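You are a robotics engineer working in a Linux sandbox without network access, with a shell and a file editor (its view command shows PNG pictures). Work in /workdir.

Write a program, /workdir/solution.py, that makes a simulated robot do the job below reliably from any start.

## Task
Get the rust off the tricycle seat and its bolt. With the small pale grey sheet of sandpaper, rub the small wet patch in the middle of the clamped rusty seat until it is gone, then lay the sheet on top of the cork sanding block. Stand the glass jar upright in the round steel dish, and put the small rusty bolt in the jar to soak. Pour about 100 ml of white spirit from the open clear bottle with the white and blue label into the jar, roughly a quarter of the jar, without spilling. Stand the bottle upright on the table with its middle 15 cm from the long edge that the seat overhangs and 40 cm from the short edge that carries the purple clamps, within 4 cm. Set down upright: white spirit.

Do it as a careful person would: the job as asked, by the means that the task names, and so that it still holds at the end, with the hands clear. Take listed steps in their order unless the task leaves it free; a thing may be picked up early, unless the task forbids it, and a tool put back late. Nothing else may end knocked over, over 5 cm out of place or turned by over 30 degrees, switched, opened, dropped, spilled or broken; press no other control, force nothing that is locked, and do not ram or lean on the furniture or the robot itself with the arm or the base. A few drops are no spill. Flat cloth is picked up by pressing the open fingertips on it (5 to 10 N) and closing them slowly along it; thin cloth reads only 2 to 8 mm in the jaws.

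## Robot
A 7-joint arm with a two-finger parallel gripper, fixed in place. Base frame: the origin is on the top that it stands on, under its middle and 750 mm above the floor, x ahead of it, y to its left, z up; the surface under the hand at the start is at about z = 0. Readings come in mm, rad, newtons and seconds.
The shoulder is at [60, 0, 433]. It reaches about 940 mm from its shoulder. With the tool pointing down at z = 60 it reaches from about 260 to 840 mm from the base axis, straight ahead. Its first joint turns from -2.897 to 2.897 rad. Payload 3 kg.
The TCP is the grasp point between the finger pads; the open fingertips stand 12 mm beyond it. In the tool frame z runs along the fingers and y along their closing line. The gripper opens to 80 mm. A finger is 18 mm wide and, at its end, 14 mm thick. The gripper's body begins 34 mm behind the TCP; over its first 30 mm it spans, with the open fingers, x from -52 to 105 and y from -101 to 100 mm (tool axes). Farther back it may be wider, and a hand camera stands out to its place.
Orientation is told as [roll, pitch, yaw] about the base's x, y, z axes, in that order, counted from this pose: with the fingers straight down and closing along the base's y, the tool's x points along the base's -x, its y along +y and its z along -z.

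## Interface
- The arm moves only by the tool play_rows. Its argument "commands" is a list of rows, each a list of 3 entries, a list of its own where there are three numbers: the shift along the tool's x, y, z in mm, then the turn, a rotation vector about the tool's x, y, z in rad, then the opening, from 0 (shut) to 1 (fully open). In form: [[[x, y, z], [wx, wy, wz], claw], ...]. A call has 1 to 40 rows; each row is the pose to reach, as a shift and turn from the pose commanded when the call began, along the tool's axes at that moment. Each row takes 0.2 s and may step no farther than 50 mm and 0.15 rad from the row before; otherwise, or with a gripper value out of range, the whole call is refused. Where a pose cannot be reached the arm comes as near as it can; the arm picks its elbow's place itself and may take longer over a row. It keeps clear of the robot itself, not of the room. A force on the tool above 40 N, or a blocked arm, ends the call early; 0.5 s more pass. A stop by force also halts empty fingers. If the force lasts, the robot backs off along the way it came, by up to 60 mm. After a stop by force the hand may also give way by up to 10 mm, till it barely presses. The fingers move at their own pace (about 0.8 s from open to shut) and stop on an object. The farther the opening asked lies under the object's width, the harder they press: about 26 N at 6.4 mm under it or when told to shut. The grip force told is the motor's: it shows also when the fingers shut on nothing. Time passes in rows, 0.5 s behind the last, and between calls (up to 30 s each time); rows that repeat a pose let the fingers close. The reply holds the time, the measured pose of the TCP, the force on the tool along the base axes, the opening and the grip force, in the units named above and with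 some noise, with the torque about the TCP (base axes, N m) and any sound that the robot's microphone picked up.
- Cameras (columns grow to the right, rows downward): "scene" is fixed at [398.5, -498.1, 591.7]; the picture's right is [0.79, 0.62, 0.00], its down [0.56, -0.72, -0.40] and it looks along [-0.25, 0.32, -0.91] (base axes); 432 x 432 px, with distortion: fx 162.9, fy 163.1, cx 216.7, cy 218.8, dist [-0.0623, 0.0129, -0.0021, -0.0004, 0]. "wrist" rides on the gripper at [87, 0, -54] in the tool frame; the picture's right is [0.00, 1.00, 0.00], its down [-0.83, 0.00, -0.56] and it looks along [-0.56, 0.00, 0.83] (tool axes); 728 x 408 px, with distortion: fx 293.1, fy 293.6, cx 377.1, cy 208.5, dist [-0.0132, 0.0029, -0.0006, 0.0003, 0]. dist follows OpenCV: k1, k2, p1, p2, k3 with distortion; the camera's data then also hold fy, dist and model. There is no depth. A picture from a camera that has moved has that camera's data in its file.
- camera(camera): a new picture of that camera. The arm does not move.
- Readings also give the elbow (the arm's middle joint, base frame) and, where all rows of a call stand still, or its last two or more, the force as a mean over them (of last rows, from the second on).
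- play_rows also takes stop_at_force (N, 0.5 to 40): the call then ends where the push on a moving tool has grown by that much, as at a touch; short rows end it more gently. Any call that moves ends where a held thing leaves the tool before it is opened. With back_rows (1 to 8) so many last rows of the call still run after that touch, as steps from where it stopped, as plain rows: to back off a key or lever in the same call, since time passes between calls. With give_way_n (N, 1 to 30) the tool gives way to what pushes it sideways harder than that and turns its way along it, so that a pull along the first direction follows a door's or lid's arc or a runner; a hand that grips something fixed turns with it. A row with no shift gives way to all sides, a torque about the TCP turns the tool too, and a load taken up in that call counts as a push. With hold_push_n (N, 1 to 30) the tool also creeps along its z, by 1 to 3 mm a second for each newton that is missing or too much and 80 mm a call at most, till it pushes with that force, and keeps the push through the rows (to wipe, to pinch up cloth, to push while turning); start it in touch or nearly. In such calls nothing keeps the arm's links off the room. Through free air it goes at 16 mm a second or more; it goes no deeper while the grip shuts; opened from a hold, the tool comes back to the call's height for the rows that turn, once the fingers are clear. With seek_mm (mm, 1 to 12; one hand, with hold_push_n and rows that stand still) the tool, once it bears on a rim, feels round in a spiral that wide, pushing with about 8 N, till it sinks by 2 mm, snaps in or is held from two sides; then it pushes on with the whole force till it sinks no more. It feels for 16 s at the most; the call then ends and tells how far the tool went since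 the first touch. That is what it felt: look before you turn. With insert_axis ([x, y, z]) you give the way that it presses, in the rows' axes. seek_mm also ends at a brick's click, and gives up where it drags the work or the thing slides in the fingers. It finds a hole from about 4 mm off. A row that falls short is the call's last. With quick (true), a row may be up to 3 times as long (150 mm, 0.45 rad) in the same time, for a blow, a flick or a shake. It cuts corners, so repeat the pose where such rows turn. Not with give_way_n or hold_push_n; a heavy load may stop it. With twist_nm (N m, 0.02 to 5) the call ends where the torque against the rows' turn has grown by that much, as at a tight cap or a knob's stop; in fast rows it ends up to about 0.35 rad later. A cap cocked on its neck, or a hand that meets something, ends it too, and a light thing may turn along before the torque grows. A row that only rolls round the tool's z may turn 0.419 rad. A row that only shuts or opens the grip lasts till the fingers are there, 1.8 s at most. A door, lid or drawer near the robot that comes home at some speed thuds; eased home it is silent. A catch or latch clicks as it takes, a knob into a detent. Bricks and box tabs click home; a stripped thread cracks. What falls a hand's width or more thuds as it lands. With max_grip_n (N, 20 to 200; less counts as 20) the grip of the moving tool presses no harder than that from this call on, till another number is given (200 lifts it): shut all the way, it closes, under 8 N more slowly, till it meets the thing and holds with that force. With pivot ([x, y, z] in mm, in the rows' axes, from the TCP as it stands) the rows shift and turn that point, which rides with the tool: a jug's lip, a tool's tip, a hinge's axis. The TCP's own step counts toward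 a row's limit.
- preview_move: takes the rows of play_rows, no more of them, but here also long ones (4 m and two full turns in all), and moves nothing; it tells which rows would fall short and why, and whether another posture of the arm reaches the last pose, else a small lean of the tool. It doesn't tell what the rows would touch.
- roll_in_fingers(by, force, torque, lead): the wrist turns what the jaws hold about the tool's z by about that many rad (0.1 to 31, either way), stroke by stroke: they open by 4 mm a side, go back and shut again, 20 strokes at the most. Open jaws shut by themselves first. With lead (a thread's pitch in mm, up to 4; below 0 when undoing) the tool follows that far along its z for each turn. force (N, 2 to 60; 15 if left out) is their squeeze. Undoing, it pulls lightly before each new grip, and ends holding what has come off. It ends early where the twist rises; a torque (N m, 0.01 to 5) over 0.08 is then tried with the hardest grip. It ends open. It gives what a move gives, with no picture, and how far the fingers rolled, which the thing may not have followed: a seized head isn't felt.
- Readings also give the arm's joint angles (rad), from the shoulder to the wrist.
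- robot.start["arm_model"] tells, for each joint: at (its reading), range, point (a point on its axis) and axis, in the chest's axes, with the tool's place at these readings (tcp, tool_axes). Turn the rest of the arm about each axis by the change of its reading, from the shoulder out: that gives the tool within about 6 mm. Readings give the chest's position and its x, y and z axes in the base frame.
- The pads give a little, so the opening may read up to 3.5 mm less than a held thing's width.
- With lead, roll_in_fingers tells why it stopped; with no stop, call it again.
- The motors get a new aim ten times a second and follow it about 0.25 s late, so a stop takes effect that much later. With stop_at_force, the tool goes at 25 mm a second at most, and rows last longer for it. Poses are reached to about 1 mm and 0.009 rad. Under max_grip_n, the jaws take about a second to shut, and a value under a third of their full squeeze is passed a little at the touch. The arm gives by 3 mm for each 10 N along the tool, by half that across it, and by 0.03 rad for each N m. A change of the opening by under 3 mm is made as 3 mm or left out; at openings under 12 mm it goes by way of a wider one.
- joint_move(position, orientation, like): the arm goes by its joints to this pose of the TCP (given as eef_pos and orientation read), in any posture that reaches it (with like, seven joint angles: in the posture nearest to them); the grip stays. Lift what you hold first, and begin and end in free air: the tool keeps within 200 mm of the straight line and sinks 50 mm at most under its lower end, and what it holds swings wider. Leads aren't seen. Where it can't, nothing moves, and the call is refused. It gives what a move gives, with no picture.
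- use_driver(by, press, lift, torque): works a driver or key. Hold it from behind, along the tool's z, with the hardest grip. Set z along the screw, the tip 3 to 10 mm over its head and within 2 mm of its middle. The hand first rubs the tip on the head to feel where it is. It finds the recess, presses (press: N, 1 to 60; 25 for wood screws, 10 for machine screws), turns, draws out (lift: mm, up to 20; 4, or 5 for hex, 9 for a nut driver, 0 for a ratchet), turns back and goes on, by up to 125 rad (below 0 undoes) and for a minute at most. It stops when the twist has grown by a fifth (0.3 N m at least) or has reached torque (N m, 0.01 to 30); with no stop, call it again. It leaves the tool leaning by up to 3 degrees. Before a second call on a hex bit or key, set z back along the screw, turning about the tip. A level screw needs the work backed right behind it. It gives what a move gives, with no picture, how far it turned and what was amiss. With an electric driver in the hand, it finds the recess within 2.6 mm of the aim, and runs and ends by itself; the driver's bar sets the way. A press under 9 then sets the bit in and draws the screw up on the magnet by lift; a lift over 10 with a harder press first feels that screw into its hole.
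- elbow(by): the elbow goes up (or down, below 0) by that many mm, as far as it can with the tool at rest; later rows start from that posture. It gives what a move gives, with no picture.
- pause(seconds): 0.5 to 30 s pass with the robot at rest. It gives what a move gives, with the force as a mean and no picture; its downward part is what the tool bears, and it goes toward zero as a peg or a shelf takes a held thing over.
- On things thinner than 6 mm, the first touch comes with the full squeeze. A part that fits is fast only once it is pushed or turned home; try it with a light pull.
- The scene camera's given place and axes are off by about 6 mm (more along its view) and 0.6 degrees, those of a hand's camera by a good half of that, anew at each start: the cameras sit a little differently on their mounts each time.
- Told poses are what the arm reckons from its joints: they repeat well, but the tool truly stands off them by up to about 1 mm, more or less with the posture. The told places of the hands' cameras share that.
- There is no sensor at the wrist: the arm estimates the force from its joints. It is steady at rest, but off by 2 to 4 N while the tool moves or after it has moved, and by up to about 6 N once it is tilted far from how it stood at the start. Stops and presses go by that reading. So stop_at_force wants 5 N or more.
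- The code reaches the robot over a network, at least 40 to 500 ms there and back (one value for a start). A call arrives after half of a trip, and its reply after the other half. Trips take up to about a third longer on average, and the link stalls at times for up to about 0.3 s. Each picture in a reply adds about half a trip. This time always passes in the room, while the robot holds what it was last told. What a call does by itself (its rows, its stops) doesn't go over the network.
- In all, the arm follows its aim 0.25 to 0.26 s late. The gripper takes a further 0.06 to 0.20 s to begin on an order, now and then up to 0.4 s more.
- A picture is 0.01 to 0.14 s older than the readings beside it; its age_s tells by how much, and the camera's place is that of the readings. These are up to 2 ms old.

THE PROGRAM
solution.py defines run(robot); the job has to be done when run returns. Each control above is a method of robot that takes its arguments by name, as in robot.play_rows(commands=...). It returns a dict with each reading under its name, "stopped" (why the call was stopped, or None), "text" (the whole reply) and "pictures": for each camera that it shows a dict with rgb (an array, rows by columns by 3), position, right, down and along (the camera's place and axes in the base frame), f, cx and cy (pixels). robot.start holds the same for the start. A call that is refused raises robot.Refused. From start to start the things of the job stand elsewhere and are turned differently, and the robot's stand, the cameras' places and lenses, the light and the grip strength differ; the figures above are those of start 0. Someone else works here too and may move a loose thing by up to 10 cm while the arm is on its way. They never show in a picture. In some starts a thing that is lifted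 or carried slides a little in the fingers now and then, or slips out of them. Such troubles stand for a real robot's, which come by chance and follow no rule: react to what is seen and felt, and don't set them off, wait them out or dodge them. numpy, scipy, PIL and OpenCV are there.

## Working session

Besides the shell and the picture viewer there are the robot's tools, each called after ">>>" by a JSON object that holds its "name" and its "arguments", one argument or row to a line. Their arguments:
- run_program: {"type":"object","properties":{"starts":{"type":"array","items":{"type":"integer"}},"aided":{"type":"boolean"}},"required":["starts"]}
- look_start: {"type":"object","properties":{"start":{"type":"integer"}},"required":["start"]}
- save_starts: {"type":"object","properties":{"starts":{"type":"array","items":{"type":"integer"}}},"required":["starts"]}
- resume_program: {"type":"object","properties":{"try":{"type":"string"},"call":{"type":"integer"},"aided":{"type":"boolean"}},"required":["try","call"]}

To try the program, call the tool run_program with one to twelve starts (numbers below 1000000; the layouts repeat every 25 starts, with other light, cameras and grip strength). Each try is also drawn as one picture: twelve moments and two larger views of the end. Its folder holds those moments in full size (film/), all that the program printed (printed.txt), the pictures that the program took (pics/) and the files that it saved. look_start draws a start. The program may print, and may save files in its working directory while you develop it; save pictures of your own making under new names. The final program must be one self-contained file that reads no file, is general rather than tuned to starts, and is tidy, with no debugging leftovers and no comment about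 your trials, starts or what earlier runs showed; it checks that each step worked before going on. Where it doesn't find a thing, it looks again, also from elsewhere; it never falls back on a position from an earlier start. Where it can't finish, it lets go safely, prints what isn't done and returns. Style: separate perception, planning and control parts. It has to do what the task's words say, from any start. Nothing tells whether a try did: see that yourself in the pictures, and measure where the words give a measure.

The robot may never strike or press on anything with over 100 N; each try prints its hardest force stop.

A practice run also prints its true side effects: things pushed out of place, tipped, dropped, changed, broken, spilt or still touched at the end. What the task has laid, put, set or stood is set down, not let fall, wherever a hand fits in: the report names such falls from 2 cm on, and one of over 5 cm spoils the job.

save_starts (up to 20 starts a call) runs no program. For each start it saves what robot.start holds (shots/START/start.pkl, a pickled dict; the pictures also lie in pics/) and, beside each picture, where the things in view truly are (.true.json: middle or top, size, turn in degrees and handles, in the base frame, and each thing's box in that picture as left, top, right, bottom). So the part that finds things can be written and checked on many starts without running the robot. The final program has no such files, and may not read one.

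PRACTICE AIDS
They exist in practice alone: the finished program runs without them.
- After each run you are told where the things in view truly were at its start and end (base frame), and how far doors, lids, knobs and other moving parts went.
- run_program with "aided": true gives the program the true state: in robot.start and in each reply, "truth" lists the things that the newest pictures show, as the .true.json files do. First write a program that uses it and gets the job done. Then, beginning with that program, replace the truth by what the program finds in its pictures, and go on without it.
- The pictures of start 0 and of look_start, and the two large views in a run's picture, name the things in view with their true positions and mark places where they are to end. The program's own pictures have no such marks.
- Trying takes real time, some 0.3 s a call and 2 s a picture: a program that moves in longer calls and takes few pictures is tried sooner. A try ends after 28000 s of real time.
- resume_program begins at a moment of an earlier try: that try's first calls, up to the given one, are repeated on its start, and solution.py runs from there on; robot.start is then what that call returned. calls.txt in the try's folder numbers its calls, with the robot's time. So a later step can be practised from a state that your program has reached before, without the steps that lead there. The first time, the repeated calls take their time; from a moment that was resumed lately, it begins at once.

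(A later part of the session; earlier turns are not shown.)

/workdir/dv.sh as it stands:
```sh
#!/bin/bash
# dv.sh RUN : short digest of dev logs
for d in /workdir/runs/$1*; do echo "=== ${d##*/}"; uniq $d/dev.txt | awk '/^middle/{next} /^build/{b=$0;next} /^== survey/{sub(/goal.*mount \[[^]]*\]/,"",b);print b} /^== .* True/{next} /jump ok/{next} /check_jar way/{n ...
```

>>> {"name": "run_program", "arguments": {
  "starts": [151,162,131,133,134],
  "aided": true
}}

```text
start 151: the program ran to its end; ended at 532 s after 194 calls; force stops 0; side effects: none; picture: runs/046_start151/film.png
truly, at the start (base frame, mm): sandpaper middle [460.0, -78.0, 1.0], its own corners [[466.0, -32.0, 0.0], [421.0, -103.0, 0.0], [453.0, -123.0, 0.0], [498.0, -52.0, 0.0]], 100% lying open; sanding block middle [542.0, -146.0, 15.0], turned 104.0 degrees; glass jar middle [370.0, 145.0, 50.0], turned -171.0 degrees; steel parts dish middle [249.0, -40.0, 21.0], turned -48.0 degrees; rusty bolt middle [429.0, -195.0, 15.0], turned -118.0 degrees; white spirit bottle middle [478.0, -260.0, 122.0], turned 165.0 degrees; lamp head middle [300.0, -429.0, 218.0], turned to 0.0 degrees (shut -30.0, open 30.0); lamp button middle [313.0, -417.0, 145.0], slid to -0.0 (shut 0.0, open 4.0); cordless drill middle [150.0, -316.0, 146.0], turned -135.0 degrees; work lamp middle [295.0, -433.0, 142.0], turned 43.0 degrees; grey primer can cap middle [271.0, -561.0, 186.0], turned -125.0 degrees; cordless drill wire brush middle [48.0, -419.0, 202.0], turned to 0.0 degrees (shut 0.0, open 360.0); battery pack middle [295.0, -433.0, 28.0], turned 43.0 degrees; red paint can cap middle [214.0, -624.0, 186.0], turned -150.0 degrees
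truly, at the end (base frame, mm): sandpaper middle [544.0, -152.0, 34.0], its own corners [[569.0, -185.0, 36.0], [558.0, -112.0, 33.0], [521.0, -117.0, 34.0], [532.0, -193.0, 36.0]], 100% lying open; sanding block middle [542.0, -147.0, 15.0], turned 104.0 degrees; glass jar middle [267.0, -45.0, 64.0], turned -169.0 degrees; steel parts dish middle [249.0, -40.0, 21.0], turned -48.0 degrees; white spirit bottle middle [462.0, -245.0, 122.0], turned 165.0 degrees; cordless drill middle [150.0, -316.0, 146.0], turned -135.0 degrees; battery pack middle [170.0, -297.0, 28.0], turned -135.0 degrees; work lamp middle [295.0, -433.0, 142.0], turned 43.0 degrees; battery pack middle [295.0, -433.0, 28.0], turned 43.0 degrees; side bar clamp middle [716.0, 55.0, -112.0], turned -122.0 degrees
truly, parts that move: lamp head turns from -30 (shut) to 30 (open) degrees: 0 at the start, 0 to 0 on the way, 0 at the end; lamp button slides from 0 (shut) to 4 (open) mm: -0 at the start, -0 to -0 on the way, -0 at the end; cordless drill wire brush turns from 0 (shut) to 360 (open) degrees: 0 at the start, 0 to 0 on the way, 0 at the end; cordless drill gear slider slides from 0 (shut) to 14 (open) mm: 0 at the start, 0 to 0 on the way, 0 at the end; cordless drill reversing slider slides from 0 (shut) to 6 (open) mm: 0 at the start, 0 to 0 on the way, 0 at the end; cordless drill trigger slides from 0 (shut) to 9 (open) mm: -0 at the start, -0 to -0 on the way, -0 at the end; corner clamp release lever turns from 0 (shut) to 12 (open) degrees: -0 at the start, -0 to -0 on the way, -0 at the end; side clamp release lever turns from 0 (shut) to 12 (open) degrees: -0 at the start, -0 to -0 on the way, -0 at the end
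The job is done.

start 162: the program ran to its end; ended at 441 s after 107 calls; force stops 1, the hardest at 40 N; side effects: none; picture: runs/046_start162/film.png
truly, at the start (base frame, mm): sandpaper middle [380.0, 70.0, 1.0], its own corners [[352.0, 107.0, 0.0], [371.0, 25.0, 0.0], [408.0, 33.0, 0.0], [389.0, 115.0, 0.0]], 100% lying open; sanding block middle [470.0, 56.0, 15.0], turned 13.0 degrees; glass jar middle [107.0, 275.0, 50.0], turned -153.0 degrees; steel parts dish middle [168.0, -203.0, 21.0], turned -82.0 degrees; white spirit bottle middle [498.0, -163.0, 122.0], turned -175.0 degrees; work table top [380.0, -370.0, 0.0], turned -90.0 degrees; lamp head middle [515.0, -291.0, 218.0], turned to 0.0 degrees (shut -30.0, open 30.0); lamp button middle [516.0, -274.0, 145.0], slid to -0.0 (shut 0.0, open 4.0); work lamp middle [515.0, -298.0, 142.0], turned 88.0 degrees; cordless drill middle [330.0, -318.0, 146.0], turned -90.0 degrees; tricycle seat middle [594.0, 250.0, 8.0], turned -90.0 degrees
truly, at the end (base frame, mm): sandpaper middle [375.0, 89.0, 8.0], its own corners [[370.0, 61.0, 0.0], [364.0, 70.0, 28.0], [396.0, 91.0, 29.0], [402.0, 81.0, 0.0]], 63% lying open; sanding block middle [470.0, 56.0, 15.0], turned 13.0 degrees; glass jar middle [107.0, 275.0, 50.0], turned -153.0 degrees; steel parts dish middle [168.0, -203.0, 21.0], turned -82.0 degrees; rusty bolt middle [262.0, 29.0, 15.0], turned -63.0 degrees; white spirit bottle middle [498.0, -163.0, 122.0], turned -175.0 degrees; tricycle seat middle [594.0, 250.0, 8.0], turned -90.0 degrees; side bar clamp middle [467.0, 345.0, -112.0], turned -77.0 degrees; corner bar clamp middle [630.0, 351.0, -112.0], turned -88.0 degrees; side clamp release lever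 middle [458.0, 383.0, -40.0], turned to -0.0 degrees (shut 0.0, open 12.0); corner clamp release lever middle [629.0, 389.0, -40.0], turned to -0.0 degrees (shut 0.0, open 12.0); side clamp jaw middle [459.0, 377.0, -72.0], slid to 45.6 (shut 0.0, open 195.0); corner clamp jaw middle [629.0, 384.0, -72.0], slid to 45.6 (shut 0.0, open 195.0); side clamp trigger middle [447.0, 430.0, -93.0], turned to -0.0 degrees (shut 0.0, open 17.0); corner clamp trigger middle [627.0, 438.0, -93.0], turned to -0.0 degrees (shut 0.0, open 17.0)
truly, parts that move: lamp head turns from -30 (shut) to 30 (open) degrees: 0 at the start, 0 to 0 on the way, 0 at the end; lamp button slides from 0 (shut) to 4 (open) mm: -0 at the start, -0 to -0 on the way, -0 at the end; cordless drill gear slider slides from 0 (shut) to 14 (open) mm: 0 at the start, 0 to 0 on the way, 0 at the end; cordless drill reversing slider slides from 0 (shut) to 6 (open) mm: 0 at the start, 0 to 0 on the way, 0 at the end; cordless drill wire brush turns from 0 (shut) to 360 (open) degrees: 0 at the start, 0 to 0 on the way, 0 at the end; side clamp release lever turns from 0 (shut) to 12 (open) degrees: -0 at the start, -0 to -0 on the way, -0 at the end; corner clamp release lever turns from 0 (shut) to 12 (open) degrees: -0 at the start, -0 to -0 on the way, -0 at the end; side clamp jaw slides from 0 (shut) to 195 (open) mm: 45.6 at the start, 45.6 to 45.6 on the way, 45.6 at the end
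Trouble: pressing was stopped: stopped in row 4: the force on the tool passed its limit at 40 N (the readings are from after the stop); the commanded pose is now the measured one
Trouble: there is no clear way for the arm
Trouble: there is no clear way for the arm
Trouble: there is no clear way for the arm
Trouble: there is no clear way for the arm
Not done: rubbing the wet patch off the seat; laying the sheet on the block; standing the jar in the dish; putting the bolt in the jar; pouring the white spirit into the jar; standing the bottle at its place

start 131: the program ran to its end; ended at 542 s after 180 calls; force stops 0; side effects: none; picture: runs/046_start131/film.png
truly, at the start (base frame, mm): sandpaper middle [361.0, 177.0, 1.0], its own corners [[315.0, 183.0, 0.0], [386.0, 139.0, 0.0], [406.0, 171.0, 0.0], [335.0, 215.0, 0.0]], 100% lying open; sanding block middle [495.0, 314.0, 15.0], turned -16.0 degrees; glass jar middle [214.0, 295.0, 50.0], turned 172.0 degrees; steel parts dish middle [336.0, -22.0, 21.0], turned -43.0 degrees; white spirit bottle middle [583.0, 135.0, 122.0], turned -27.0 degrees; work table top [672.0, -134.0, 0.0], turned -45.0 degrees; lamp head middle [712.0, 17.0, 218.0], turned to 0.0 degrees (shut -30.0, open 30.0); cordless drill gear slider middle [593.0, -126.0, 238.0], slid to 0.0 (shut 0.0, open 14.0); lamp button middle [700.0, 30.0, 145.0], slid to -0.0 (shut 0.0, open 4.0); cordless drill reversing slider middle [588.0, -117.0, 158.0], slid to 0.0 (shut 0.0, open 6.0); cordless drill middle [599.0, -132.0, 146.0], turned -45.0 degrees; work lamp middle [716.0, 12.0, 142.0], turned 133.0 degrees
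truly, at the end (base frame, mm): sandpaper middle [491.0, 312.0, 33.0], its own corners [[449.0, 304.0, 30.0], [523.0, 283.0, 30.0], [534.0, 319.0, 30.0], [459.0, 341.0, 30.0]], 100% lying open; sanding block middle [494.0, 315.0, 15.0], turned -16.0 degrees; glass jar middle [334.0, -18.0, 64.0], turned 136.0 degrees; steel parts dish middle [336.0, -22.0, 21.0], turned -43.0 degrees; white spirit bottle middle [531.0, 182.0, 122.0], turned -1.0 degrees; work table top [672.0, -134.0, 0.0], turned -45.0 degrees; cordless drill middle [599.0, -132.0, 146.0], turned -45.0 degrees; battery pack middle [580.0, -113.0, 28.0], turned -45.0 degrees; work lamp middle [716.0, 12.0, 142.0], turned 133.0 degrees; lamp head middle [712.0, 17.0, 218.0], turned to 0.0 degrees (shut -30.0, open 30.0); battery pack middle [716.0, 12.0, 28.0], turned 133.0 degrees; cordless drill wire brush middle [702.0, -235.0, 202.0], turned to 0.0 degrees (shut 0.0, open 360.0); tricycle step plate middle [781.0, -138.0, 14.0], turned -45.0 degrees; cotton rag middle [410.0, -439.0, 4.0], its own corners [[381.0, -330.0, 12.0], [521.0, -414.0, 3.0], [442.0, -550.0, 3.0], [300.0, -463.0, 3.0]], 100% lying open
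truly, parts that move: lamp head turns from -30 (shut) to 30 (open) degrees: 0 at the start, 0 to 0 on the way, 0 at the end; cordless drill gear slider slides from 0 (shut) to 14 (open) mm: 0 at the start, 0 to 0 on the way, 0 at the end; lamp button slides from 0 (shut) to 4 (open) mm: -0 at the start, -0 to -0 on the way, -0 at the end; cordless drill reversing slider slides from 0 (shut) to 6 (open) mm: 0 at the start, 0 to 0 on the way, 0 at the end; cordless drill wire brush turns from 0 (shut) to 360 (open) degrees: 0 at the start, 0 to 0 on the way, 0 at the end; corner clamp release lever turns from 0 (shut) to 12 (open) degrees: -0 at the start, -0 to -0 on the way, -0 at the end; side clamp release lever turns from 0 (shut) to 12 (open) degrees: -0 at the start, -0 to -0 on the way, -0 at the end; corner clamp jaw slides from 0 (shut) to 195 (open) mm: 45.6 at the start, 45.6 to 45.6 on the way, 45.6 at the end
The job is done.

start 133: the program ran to its end; ended at 882 s after 272 calls; force stops 0; side effects: none; picture: runs/046_start133/film.png
truly, at the start (base frame, mm): sandpaper middle [380.0, 270.0, 1.0], its own corners [[352.0, 307.0, 0.0], [371.0, 225.0, 0.0], [408.0, 233.0, 0.0], [389.0, 315.0, 0.0]], 100% lying open; sanding block middle [529.0, 287.0, 15.0], turned -30.0 degrees; glass jar middle [163.0, 320.0, 50.0], turned 25.0 degrees; steel parts dish middle [211.0, 146.0, 21.0], turned -99.0 degrees; rusty bolt middle [438.0, 260.0, 15.0], turned 88.0 degrees; white spirit bottle middle [358.0, 168.0, 122.0], turned -115.0 degrees; work table top [380.0, -170.0, 0.0], turned -90.0 degrees; cordless drill gear slider middle [330.0, -108.0, 238.0], slid to 0.0 (shut 0.0, open 14.0); lamp head middle [515.0, -91.0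, 218.0], turned to 0.0 degrees (shut -30.0, open 30.0); lamp button middle [516.0, -74.0, 145.0], slid to -0.0 (shut 0.0, open 4.0); cordless drill middle [330.0, -118.0, 146.0], turned -90.0 degrees; work lamp middle [515.0, -98.0, 142.0], turned 88.0 degrees; grey primer can cap middle [588.0, -205.0, 186.0], turned -80.0 degrees; cordless drill wire brush middle [330.0, -263.0, 202.0], turned to 0.0 degrees (shut 0.0, open 360.0); battery pack middle [330.0, -90.0, 28.0], turned -90.0 degrees; battery pack middle [515.0, -98.0, 28.0], turned 88.0 degrees
truly, at the end (base frame, mm): sandpaper middle [530.0, 295.0, 35.0], its own corners [[569.0, 295.0, 40.0], [514.0, 328.0, 35.0], [494.0, 307.0, 49.0], [555.0, 262.0, 33.0]], 85% lying open; sanding block middle [529.0, 287.0, 15.0], turned -30.0 degrees; glass jar middle [225.0, 151.0, 64.0], turned 114.0 degrees; steel parts dish middle [211.0, 146.0, 21.0], turned -99.0 degrees; white spirit bottle middle [500.0, 151.0, 122.0], turned -86.0 degrees; cordless drill middle [330.0, -118.0, 146.0], turned -90.0 degrees; battery pack middle [330.0, -90.0, 28.0], turned -90.0 degrees; cordless drill gear slider middle [330.0, -108.0, 238.0], slid to 0.0 (shut 0.0, open 14.0); work lamp middle [515.0, -98.0, 142.0], turned 88.0 degrees; lamp head middle [515.0, -91.0, 218.0], turned to 0.0 degrees (shut -30.0, open 30.0); battery pack middle [515.0, -98.0, 28.0], turned 88.0 degrees; side bar clamp middle [467.0, 545.0, -112.0], turned -77.0 degrees; wing nut middle [455.0, -182.0, 28.0], turned -90.0 degrees
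truly, parts that move: cordless drill gear slider slides from 0 (shut) to 14 (open) mm: 0 at the start, 0 to 0 on the way, 0 at the end; lamp head turns from -30 (shut) to 30 (open) degrees: 0 at the start, 0 to 0 on the way, 0 at the end; lamp button slides from 0 (shut) to 4 (open) mm: -0 at the start, -0 to -0 on the way, -0 at the end; cordless drill wire brush turns from 0 (shut) to 360 (open) degrees: 0 at the start, 0 to 0 on the way, 0 at the end; cordless drill reversing slider slides from 0 (shut) to 6 (open) mm: 0 at the start, 0 to 0 on the way, 0 at the end; side clamp release lever turns from 0 (shut) to 12 (open) degrees: -0 at the start, -0 to -0 on the way, -0 at the end; corner clamp release lever turns from 0 (shut) to 12 (open) degrees: -0 at the start, -0 to -0 on the way, -0 at the end; side clamp jaw slides from 0 (shut) to 195 (open) mm: 45.6 at the start, 45.6 to 45.6 on the way, 45.6 at the end
Trouble: the sheet is not in the fingers
Trouble: the sheet is not in the fingers
Trouble: the sheet is not in the fingers
Trouble: there is no clear way for the arm
Trouble: the jar is not under the bottle
The job is done.

start 134: the program ran to its end; ended at 492 s after 178 calls; force stops 0; side effects: none; picture: runs/046_start134/film.png
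truly, at the start (base frame, mm): sandpaper middle [424.0, -113.0, 1.0], its own corners [[430.0, -67.0, 0.0], [386.0, -139.0, 0.0], [418.0, -159.0, 0.0], [463.0, -87.0, 0.0]], 100% lying open; sanding block middle [508.0, -163.0, 15.0], turned -53.0 degrees; glass jar middle [395.0, 211.0, 50.0], turned -145.0 degrees; steel parts dish middle [245.0, -136.0, 21.0], turned -131.0 degrees; rusty bolt middle [389.0, -55.0, 15.0], turned 60.0 degrees; white spirit bottle middle [339.0, -306.0, 122.0], turned 149.0 degrees; work table top [113.0, -424.0, 0.0], turned -135.0 degrees
truly, at the end (base frame, mm): sandpaper middle [507.0, -165.0, 34.0], its own corners [[468.0, -144.0, 35.0], [515.0, -207.0, 36.0], [545.0, -184.0, 35.0], [499.0, -123.0, 36.0]], 100% lying open; sanding block middle [508.0, -163.0, 15.0], turned -53.0 degrees; glass jar middle [262.0, -146.0, 64.0], turned -143.0 degrees; steel parts dish middle [245.0, -136.0, 21.0], turned -131.0 degrees; white spirit bottle middle [427.0, -280.0, 122.0], turned 164.0 degrees; work table top [113.0, -424.0, 0.0], turned -135.0 degrees; cordless drill middle [115.0, -352.0, 146.0], turned -135.0 degrees; battery pack middle [134.0, -332.0, 28.0], turned -135.0 degrees; cordless drill gear slider middle [122.0, -345.0, 238.0], slid to 0.0 (shut 0.0, open 14.0); work lamp middle [260.0, -469.0, 142.0], turned 43.0 degrees; lamp head middle [264.0, -464.0, 218.0], turned to 0.0 degrees (shut -30.0, open 30.0); battery pack middle [260.0, -469.0, 28.0], turned 43.0 degrees; cordless drill wire brush middle [12.0, -454.0, 202.0], turned to 0.0 degrees (shut 0.0, open 360.0); tricycle step plate middle [110.0, -534.0, 14.0], turned -135.0 degrees; grey primer can cap middle [236.0, -596.0, 186.0], turned -125.0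 degrees; grey primer spray can middle [236.0, -596.0, 90.0], turned -125.0 degrees
truly, parts that move: cordless drill gear slider slides from 0 (shut) to 14 (open) mm: 0 at the start, 0 to 0 on the way, 0 at the end; lamp head turns from -30 (shut) to 30 (open) degrees: 0 at the start, 0 to 0 on the way, 0 at the end; side clamp release lever turns from 0 (shut) to 12 (open) degrees: -0 at the start, -0 to -0 on the way, -0 at the end; side clamp jaw slides from 0 (shut) to 195 (open) mm: 45.6 at the start, 45.6 to 45.6 on the way, 45.6 at the end; corner clamp release lever turns from 0 (shut) to 12 (open) degrees: -0 at the start, -0 to -0 on the way, -0 at the end; corner clamp jaw slides from 0 (shut) to 195 (open) mm: 45.6 at the start, 45.6 to 45.6 on the way, 45.6 at the end; side clamp trigger turns from 0 (shut) to 17 (open) degrees: -0 at the start, -0 to -0 on the way, -0 at the end; corner clamp trigger turns from 0 (shut) to 17 (open) degrees: -0 at the start, -0 to -0 on the way, -0 at the end
The job is done.
```

```bash
cd /workdir && ./dv.sh 046 130 | awk '{k=$0; if(k!=p)print; p=k}' | grep -v "gauge" | cut -c1-140 | head -70; for d in runs/046*; do grep -h gauge $d/dev.txt | awk '{printf "%s %s  ",$3,$4}'; echo; done
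```

```text
=== 046_start131
build True 68s [0.55, 0.88, 0.5, 1.14, 0.75, 0.9] ['2.0', '3.0', '1.0', '1.3', '2.7', '1.7'] 
#26 patch [-622.5 240.8] 1145 0.53
held sheet w 2.4 grip 7.8 t 194.8
#28 rest 0.32 [-617.7 244.7]
held jar w 5.6 grip 36.0 t 301.9
held bolt w 4.9 grip 35.7 t 339.2
held bottle w 73.8 grip 26.3 t 399.7
=== 046_start133
build True 69s [0.5, 0.79, 0.57, 1.1, 0.82, 0.9] ['0.8', '1.5', '2.6', '2.6', '5.0', '2.1'] 
#26 patch [-617.8 240. ] 1100 0.42
 plan approach way10 mark -0.35 lean -20 11s
 pick raised Trouble('the sheet is not in the fingers') in rub_patch/take_sheet
 plan approach way5 mark -0.48 lean 0 5s
 pick raised Trouble('the sheet is not in the fingers') in rub_patch/take_sheet
 choose raised NoWay('there is no clear way for the arm') in rub_patch/take_sheet/pick/approach/go
 pick raised NoWay('there is no clear way for the arm') in rub_patch/take_sheet
 plan approach way23 mark -1.82 lean -50 9s
held sheet w 1.9 grip 43.1 t 380.2
#35 rest 0.50 [-614.8 241.7]
#36 rest 0.45 [-617.9 245. ]
#38 look sheet [-471.2 144.9 30. ] [0.51, 1.02, 0.29] err 8.1
held jar w 5.4 grip 42.9 t 571.5
held bolt w 4.6 grip 43.1 t 605.0
 plan approach way8 mark -1.03 lean -55 3s
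#44 look jar [-296.8 -153.7 14. ] [0.29, 0.41] err 24.3
held bottle w 71.0 grip 22.7 t 654.6
=== 046_start134
build True 68s [0.44, 0.85, 0.56, 1.14, 0.79, 0.94] ['2.7', '2.4', '1.6', '1.7', '1.2', '1.2'] 
#26 patch [-619.3 240.1] 1119 0.54
held sheet w 2.2 grip 8.2 t 182.7
#28 rest 0.20 [-617.7 247.4]
held jar w 5.8 grip 43.0 t 285.8
held bolt w 4.8 grip 42.9 t 315.8
 plan approach way3 mark -0.06 lean -28 1s
held bottle w 69.4 grip 22.5 t 365.4
=== 046_start151
build True 69s [0.54, 0.8, 0.53, 1.0, 0.81, 0.9] ['2.8', '2.4', '3.0', '1.7', '2.5', '1.9'] 
#26 patch [-618.8 241.5] 1152 0.58
held sheet w 2.1 grip 36.9 t 179.0
#28 rest 0.25 [-614.4 244.3]
#30 look sheet [-444.8 119.1 30. ] [0.72, 1.03, 0.34] err 7.8
 plan make_room way7 mark -0.02 lean -45 5s
held jar w 5.2 grip 36.7 t 302.1
held bolt w 5.0 grip 36.7 t 336.1
 plan approach way5 mark -0.37 lean -35 2s
held bottle w 69.5 grip 19.5 t 385.2
 touch 9.3 w 69.5
=== 046_start162
build True 67s [0.54, 0.82, 0.45, 1.17, 0.77, 0.94] ['2.1', '2.1', '3.5', '0.5', '1.1', '1.2'] 
#26 patch [-620.5 241. ] 1154 0.58
 STOP stopped in row 4: the force on the tool passed its limit at 40 N (the readings are from after the stop); the commanded p rub
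 pick raised Trouble('pressing was stopped: stopped in row 4: the force on the tool passed its limit at 40 N (the readings are fro
#28 look sheet [-467.2 12. 0. ] [0.63, 0.4, 0.0] err 18.9
#29 look sheet None [0.62, 0.44, 0.01] 
#30 look sheet None [0.49, 0.4, 0.0] 
#31 look sheet [-442.2 98.3 30. ] [0.57, 0.73, 0.01] err 104.6
 choose raised NoWay('there is no clear way for the arm') in rub_patch/take_sheet/pick/approach/go
 pick raised NoWay('there is no clear way for the arm') in rub_patch/take_sheet
#32 look sheet [-579.8 49.5 0. ] [0.65, 0.38, 0.43] err 132.5
#33 look sheet None [0.59, 0.09, 0.26] 
#34 look sheet None [0.58, 0.38, 0.39] 
#35 look sheet [-713.5 104.5 0. ] [0.78, 0.31, 0.38] err 277.1
 choose raised NoWay('there is no clear way for the arm') in rub_patch/take_sheet/pick/approach/go
 pick raised NoWay('there is no clear way for the arm') in rub_patch/take_sheet
#36 look sheet [-697.2 120.8 0. ] [0.84, 0.61] err 269.4
 plan approach way9 mark -0.61 lean -20 9s
#37 look sheet [-671. 108.3 0. ] [0.68, 0.6] err 240.4
 choose raised NoWay('there is no clear way for the arm') in rub_patch/take_sheet/pick/approach/go
 pick raised NoWay('there is no clear way for the arm') in rub_patch/take_sheet
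[137.5, 1.03]  [80.0, 1.19]  [42.5, 1.02]  
[137.5, 1.26]  [77.5, 1.33]  [47.5, 1.2]  [32.5, 1.16]  
[135.0, 1.01]  [85.0, 1.14]  [40.0, 0.96]  
[137.5, 1.22]  [85.0, 1.34]  [45.0, 1.1]  [35.0, 1.11]  
```

```bash
cd /workdir && ls && wc -l src/* && cat solution.py && cat build.py && cat dv.sh
```

```text
__pycache__
bolts.py
build.py
cl.py
crop.py
crops.py
dev.py
dev2.py
dev3.py
devrun.py
dv.sh
ed.py
geo.py
jl.py
lg.py
lib.py
liq.py
liqv.py
lv.py
mock.py
mock_hooks.py
mont.py
mv.py
nj.py
nw.py
old
pch.py
pics
pv.py
ratio.py
runs
shots
solution.py
src
start0
strip.py
t1.py
t10.py
t2.py
t3.py
t4.py
t5.py
t6.py
t7.py
t8.py
t9.py
tab.py
tab2.py
tb.py
tb2.py
tg.py
tg2.py
tg3.py
tg4.py
tgv.py
tl.py
tsv.py
v
wipe.py
    91 src/a_head.py
    48 src/b_things.py
   188 src/c_view.py
   227 src/d_find.py
   141 src/e_room.py
   118 src/f_bottle.py
   151 src/g_scene.py
    77 src/k_kin.py
   256 src/p_plan.py
   335 src/q_routes.py
   134 src/r_arm.py
   127 src/s_scout.py
   349 src/t_job.py
  2242 total
import sys;sys.path.insert(0,"/workdir")
from devrun import run
import glob,sys
parts=[open(f).read().strip('\n') for f in sorted(glob.glob('/workdir/src/*.py'))]
open('/workdir/'+(sys.argv[1] if len(sys.argv)>1 else 'lib.py'),'w').write('\n\n\n'.join(parts)+'\n')
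#!/bin/bash
# dv.sh RUN : short digest of dev logs
for d in /workdir/runs/$1*; do echo "=== ${d##*/}"; uniq $d/dev.txt | awk '/^middle/{next} /^build/{b=$0;next} /^== survey/{sub(/goal.*mount \[[^]]*\]/,"",b);print b} /^== .* True/{next} /jump ok/{next} /check_jar way/{next} /^MB/{next} /^  left/{next} /^  touch/{if($2>-3&&$2<4.5)next} /^  plan/{for(i=1;i<=NF;i++)if($i=="mark"&&$(i+1)>0.0)next} /^held/{if($2==h)next;h=$2} / look .* err /{if($NF<3.6&&$2=="look"&&$4!="None")next} {print}' | sed 's/true (array/true/;s/  */ /g' | cut -c1-${2:-150}; done
```

```bash
cd /workdir && cat src/t_job.py
```

```text
class Pouring:
    """Tips the held bottle over the jar, and tells from the shore line in it how much has run out."""

    VOLUMES = np.arange(2.5, 700, 2.5)
    PLAY = np.array([2.0, 1.0, 2.0, 1e-3, 0.02, 0.008])
    CLEAR_OUTLINE, CLEAR_SHORE = 1.1, 0.5

    def __init__(self, arm, scout):
        self.arm, self.scout = arm, scout
        self.full = self.left = self.lay_path = None
        self.tilt, self.head = 0.0, 3.0

    def tip(self, tilt, turn=0.06):
        waypoints, self.tilt = self.lay_path().between(self.tilt, tilt), tilt
        self.arm.move(waypoints, step=15, turn=turn)

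    def gauge(self, tilts, least, most):
        """The volume in the bottle and how clearly it shows; the tilts end before one at which it would run out."""
        hold, evidences = self.scout.hold, []
        volumes = self.VOLUMES[(self.VOLUMES >= least) & (self.VOLUMES <= most)]
        volume, clearness = 0.0, 0.0
        for tilt in tilts:
            if len(evidences) > 1 and clearness > self.CLEAR_SHORE and volume > Liquid(tilt).kept(1.0):
                break
            self.tip(tilt)
            self.arm.pause(1.0)
            view = self.scout.view()
            bottle, score = fit_bottle(view, hold.bottle, self.PLAY)
            if score > self.CLEAR_OUTLINE:
                hold.bottle = bottle
            evidences.append(shore_evidence(view, hold.bottle, volumes))
            evidence = np.mean(evidences, 0)
            volume, clearness = volumes[evidence.argmax()], evidence.max()
        return volume, clearness

    def pour_once(self, wanted):
        """Lets most of what is too much in the bottle run out, and measures what is left."""
        aim = wanted + 0.12 * (self.left - wanted)
        tilt = min(tilt_keeping(aim, self.head), PourPath.TILTS[-1])
        self.tip(min(tilt_keeping(self.left, 2.0), tilt))
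        self.tip(tilt, 0.0025)
        self.arm.pause(4.0)
        expected = min(Liquid(tilt).kept(self.head), self.left)
        tilts = tilt_keeping(expected, 0.0) - np.array([2, 6, 10]) * DEG
        volume, clearness = self.gauge(tilts, Liquid(tilt).kept(-2.0) - 10, self.left + 8)
        self.left = volume if clearness > 0.5 * self.CLEAR_SHORE else expected
        self.head = min(np.arange(0, 10, 0.25), key=lambda head: abs(Liquid(tilt).kept(head) - self.left))

    def run(self, lay_path):
        """The path is laid anew for each move, since the bottle may shift in the fingers."""
        self.lay_path, self.tilt = lay_path, 0.0
        try:
            if self.full is None:
                self.full = self.left = self.gauge(np.array([76, 82, 86, 88]) * DEG, 50, 450)[0]
            wanted = max(self.full - POUR_VOLUME, 0.0)
            for _ in range(6):
                if self.left < wanted + 6:
                    break
                self.pour_once(wanted)
        finally:
            self.tip(0.0)
        if abs(self.full - self.left - POUR_VOLUME) > 25:
            raise Trouble(f"about {self.full - self.left:.0f} ml have run out")


class Job:
    """The steps of the job. Each can be begun again from wherever trouble has left things."""

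    ATTEMPTS = 5
    THIN_REST = 0.5

    def __init__(self, robot):
        self.troubles = (Trouble, robot.Refused)
        self.arm, self.scene = Arm(robot), Scene()
        self.scout = Scout(self.arm, Planner(Kinematics(robot.start)), self.scene)
        self.pouring = Pouring(self.arm, self.scout)
        self.patch = None

    @property
    def steps(self):
        return [("finding the things on the bench", self.scout.survey),
                ("rubbing the wet patch off the seat", self.rub_patch),
                ("laying the sheet on the block", self.lay_sheet),
                ("standing the jar in the dish", self.stand_jar),
                ("putting the bolt in the jar", self.soak_bolt),
                ("pouring the white spirit into the jar", self.pour),
                ("standing the bottle at its place", self.stand_bottle)]

    def run(self):
        for number, (_, step) in enumerate(self.steps):
            if not self.attempt(self.clear_doubts, step):
                self.attempt(self.let_go)
                print("Not done:", "; ".join(words for words, _ in self.steps[number:]))
                return
        print("The job is done.")

    def attempt(self, *steps):
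        for count in range(self.ATTEMPTS):
            try:
                for step in steps:
                    step()
                return True
            except self.troubles as trouble:
                print("Trouble:", trouble)
                if isinstance(trouble, Lost):
                    break
                self.recover(trouble)
                if count and isinstance(trouble, NoWay) and self.scout.hold:
                    self.scene.unsure.add(self.scout.hold.NAME)
        return False

    def clear_doubts(self):
        """Looks for the things in doubt; what is held is set down first if it is one, or has to stay upright."""
        for name in [name for name in self.scene.things if name in self.scene.unsure]:
            if self.scout.hold and (self.scout.hold.UPRIGHT or self.scout.hold.NAME == name):
                self.let_go()
            with suppress(Lost):
                self.scout.locate(name)

    def holds_still(self):
        hold = self.scout.hold
        return hold is not None and hold.WIDTHS[0] <= self.arm.width <= hold.WIDTHS[1]

    def check_grip(self):
        if not self.holds_still():
            raise Trouble(f"the {self.scout.hold.NAME} is not in the fingers")

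    def recover(self, trouble):
        """Notes a dead end, or a lost thing as lying somewhere under the hand, and backs the hand off."""
        arm, hold, things = self.arm, self.scout.hold, self.scene.things
        try:
            if isinstance(trouble, FellShort):
                self.scout.planner.dead_ends.append(arm.joints)
            if isinstance(trouble, (FellShort, NoWay)):
                arm.raise_elbow()
            if hold is not None and not self.holds_still():
                self.scout.hold = None
                if hold.NAME == "bolt" and self.scene.jar_in_dish and apart(arm.place, things["jar"].place) < 28:
                    del things["bolt"]
                else:
                    self.scene.lose(hold.NAME, arm.place)
                    arm.grip(hold.OPENING)
            if self.scout.hold is None and arm.place[2] < 250:
                arm.follow(shifted(arm.pose, -60 * arm.axes[:, 2]), step=15)
            arm.follow(raised(arm.pose, np.clip(300 - arm.place[2], 0, 50)), step=15)
        except self.troubles as trouble:
            print("Trouble in backing off:", trouble)

    def let_go(self):
        """Sets down what is held on a free part of the bench."""
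        hold = self.scout.hold
        if hold is not None:
            spots = self.scene.bare_spots(hold.NAME)
            self.set_down(self.scout.go([[hold.put(spot, self.scout.obstacles())] for spot in spots])[1])

    def pick(self, holds, then):
        """Takes a thing, unless it is held, in the hold that best suits the stages that follow."""
        if self.scout.hold is not None:
            return self.scout.hold
        arm, name = self.arm, holds[0].NAME
        arm.grip(holds[0].OPENING)

        def ways(thing):
            return [[hold.take(thing, self.scene.obstacles(name)), *then(hold)] for hold in holds]

        way, (_, near, grasp, lifted) = self.scout.approach(name, ways)
        hold = holds[way]
        arm.opening = hold.OPENING
        arm.move(near, step=25)
        if name == "sheet":
            arm.touch(grasp, 6)
            openings = np.r_[np.arange(hold.OPENING, 12, -4.5), 0, 0, 0]
            arm.press([arm.pose] * len(openings), 7.0, openings)
        else:
            if name == "bottle":
                grasp = self.line_up(hold, grasp)
            if (arm.feel(grasp, 6.0, 8.0) or 0) > 4:
                self.scene.unsure.add(name)
                raise Trouble(f"the hand met something on its way to the {name}")
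            arm.grip(hold.WIDTHS[1] + 4 if name != "bottle" else FULL_OPENING)
            arm.shut(hold.SQUEEZE)
        self.scout.hold = hold
        self.check_grip()
        if self.scene.things[name].place[2] == 0:
            self.scene.vacated.setdefault(name, self.scene.things[name].place)
        arm.move(raised(grasp, lifted[2] - grasp[2]), step=10)
        self.check_grip()
        return hold

    def line_up(self, hold, grasp):
        """Centres the open fingers on the bottle from right before it; returns the pose for the grasp."""
        view = self.scout.view()
        middle = grasp[:3] + axes_of(grasp) @ hold.bottle.middle
        guess = BottlePose((middle - view.hand_place) @ view.hand_axes, UP @ view.hand_axes)
        seen, score = fit_bottle(view, guess, np.array([1.0, 3.0, 3.0, 1e-3, 2e-3, 2e-3]))
        if score < 1.5:
            self.scene.unsure.add("bottle")
            raise Trouble("the bottle is not before the fingers")
        shift = at_height(view.placed(seen).middle - middle, 0)
        self.arm.move(shifted(grasp, shift - heading(grasp[3]) * 55), step=15)
        return shifted(grasp, shift)

    def set_down(self, route):
        """Lowers what is held along a route till it rests, lets it go and draws the hand back."""
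        arm, hold = self.arm, self.scout.hold
        _, near, down, *away = route
        arm.move(near, step=15)
        self.check_grip()
        foot = down[:3] - hold.at(np.zeros(3), down[3])[:3]
        arm.touch(down, late=hold.SLACK)
        self.scout.hold = None
        self.scene.expect(hold.NAME, foot)
        if hold.NAME == "sheet":
            openings = np.r_[0, 0, 0, np.linspace(4, hold.RELEASE_OPENING, 14), [hold.RELEASE_OPENING] * 2]
            arm.press([arm.pose] * len(openings), 6.0, openings)
        else:
            arm.grip(hold.RELEASE_OPENING)
        arm.move(away[0], step=12)
        arm.move(away[1], step=25)

    def inspect_seat(self, target, used=()):
        self.scout.look_from(target, 165, (22, 27, 34, 45), used)
        return self.scout.view_past_load()

    def find_patch(self):
        used = []
        for _ in range(3):
            patch = Patch(self.inspect_seat(self.scene.seat.place, used), self.scene.seat.place)
            if patch.contrast > Patch.PLAIN:
                return patch
            used.append(self.arm.angles[0])
        raise Trouble("the wet patch is not to be seen")

    def take_sheet(self):
        others, block = self.scene.obstacles, self.scene.things["block"]
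        return self.pick(SheetHold.all(), lambda hold: [hold.wipe(self.patch.place, others("sheet", "seat")),
                                                        hold.lay(block, others("sheet", "block"))])

    def rub_patch(self):
        """The sheet rests on the liquid till it has soaked, goes round, and is drawn off slowly."""
        arm = self.arm
        self.patch = self.patch or self.find_patch()
        hold, spot = self.take_sheet(), self.patch.place
        for _ in range(3):
            _, (_, down, _, end, lifted) = self.scout.go([[hold.wipe(spot, self.scout.obstacles("seat"))]])
            arm.move(raised(down, 25), step=20)
            arm.touch(down, 8)
            arm.rub(np.vstack([[down] * 20, hold.circles(down), np.linspace(down, end, 56)]), 5.0)
            arm.move(lifted, step=15)
            self.check_grip()
            share, spot = self.patch.rest(self.inspect_seat(self.patch.place))
            if share < self.THIN_REST:
                return
        print("A thin film is left on the seat that the sheet does not take up.")

    def lay_sheet(self):
        hold = self.take_sheet()
        self.set_down(self.scout.approach("block", lambda block: [[hold.lay(block, self.scout.obstacles("block"))]])[1])
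        sheet = self.scout.see("sheet")
        if sheet.place[2] < BLOCK_SIZE[2] - 1 or self.scene.things["block"].distance(sheet.place - UP * 30) > -8:
            raise Trouble("the sheet does not lie well on the block")

    def make_room(self):
        """Moves the bolt aside if the jar, once in the dish, would leave the hand no way to it."""
        scout, things = self.scout, self.scene.things
        if scout.hold is None and "bolt" in things:
            jar = Solid(JarHold.spot(things["dish"], things["bolt"]), JAR_RADIUS + 10, DISH_FLOOR + JAR_HEIGHT)
            solids = scout.obstacles("bolt", "jar") + [jar]
            if not scout.can_go([[hold.take(things["bolt"], solids)] for hold in BoltHold.all()]):
                self.pick(BoltHold.all(), lambda hold: [])
        if isinstance(scout.hold, BoltHold):
            self.let_go()
            scout.see("bolt")

    def stand_jar(self):
        things = self.scene.things

        def into(dish, hold):
            return [hold.put(hold.spot(dish, things.get("bolt")), self.scene.obstacles("jar"))]

        self.make_room()
        hold = self.pick(JarHold.all(), lambda hold: into(things["dish"], hold))
        self.set_down(self.scout.approach("dish", lambda dish: [into(dish, hold)])[1])
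        self.scout.see("jar")
        if not self.scene.jar_in_dish:
            raise Trouble("the jar does not stand in the dish")

    def drop_bolt(self):
        """The fingers open only a little in the jar's neck, and shut again to feel that the bolt has left."""
        arm = self.arm
        _, (_, near, down, *away) = self.scout.approach("jar", lambda jar: [
            [hold.drop(jar, self.scout.obstacles("jar"))] for hold in BoltHold.all()])
        arm.move(near, step=15)
        self.check_grip()
        if (arm.feel(down, 4.0, 5.0) or 0) > 15:
            raise Trouble("the bolt does not go into the jar's mouth")
        arm.grip(BoltHold.DROP_OPENING)
        arm.grip(0.0)
        if self.holds_still():
            raise Trouble("the bolt has not left the fingers")
        self.scout.hold = None
        del self.scene.things["bolt"]
        arm.move(away[0], step=12)
        arm.move(away[1], step=25)

    def soak_bolt(self):
        if "bolt" in self.scene.things:
            self.pick(BoltHold.all(), lambda hold: [])
            self.drop_bolt()
        self.scout.see("jar")

    def bottle_stages(self, hold, slant=None):
        """Pouring at a slant, if one is given, and standing the bottle at its place."""
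        scene = self.scene
        spot = scene.free_spot(scene.bottle_goal, "bottle")
        pour = [hold.pour(scene.things["jar"], scene.obstacles("bottle", "jar"), slant)] if slant else []
        return [*pour, hold.put(spot, scene.obstacles("bottle"))]

    def check_jar(self, hold):
        """Makes sure that the jar is still under the bottle, if the arm has room for a glance."""
        jar = self.scene.things["jar"]
        with suppress(NoWay):
            _, (_, aside, back) = self.scout.go([[hold.glance(self.arm.pose, jar, self.scout.obstacles())]])
            self.arm.move(aside, **hold.PACE)
            seen = self.scene.look_for("jar", self.scout.view(), jar.place, hold.NAME)
            self.arm.move(back, **hold.PACE)
            if seen is None or np.linalg.norm(seen.place - jar.place) > 12:
                self.scene.unsure |= {"dish", "jar"}
                raise Trouble("the jar is not under the bottle")

    def pour(self):
        if not self.scene.jar_in_dish:
            self.stand_jar()
        hold = self.pick(BottleHold.all(), lambda hold: self.bottle_stages(hold, hold.slant))
        way, route = self.scout.go([self.bottle_stages(hold, slant) for slant in hold.SLANTS])
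        self.check_jar(hold)
        self.check_grip()
        yaw, slant = self.arm.angles[0], np.copysign(hold.SLANTS[way], route[1, 5] - route[0, 5])
        self.pouring.run(partial(PourPath, hold, self.scene.things["jar"], yaw, slant, self.scout.obstacles("jar")))

    def stand_bottle(self):
        hold = self.pick(BottleHold.all(), self.bottle_stages)
        self.set_down(self.scout.go([self.bottle_stages(hold)])[1])
        if apart(self.scout.see("bottle").place, self.scene.bottle_goal) > GOAL_TOLERANCE:
            raise Trouble("the bottle does not stand at its place")


def run(robot):
    Job(robot).run()
```

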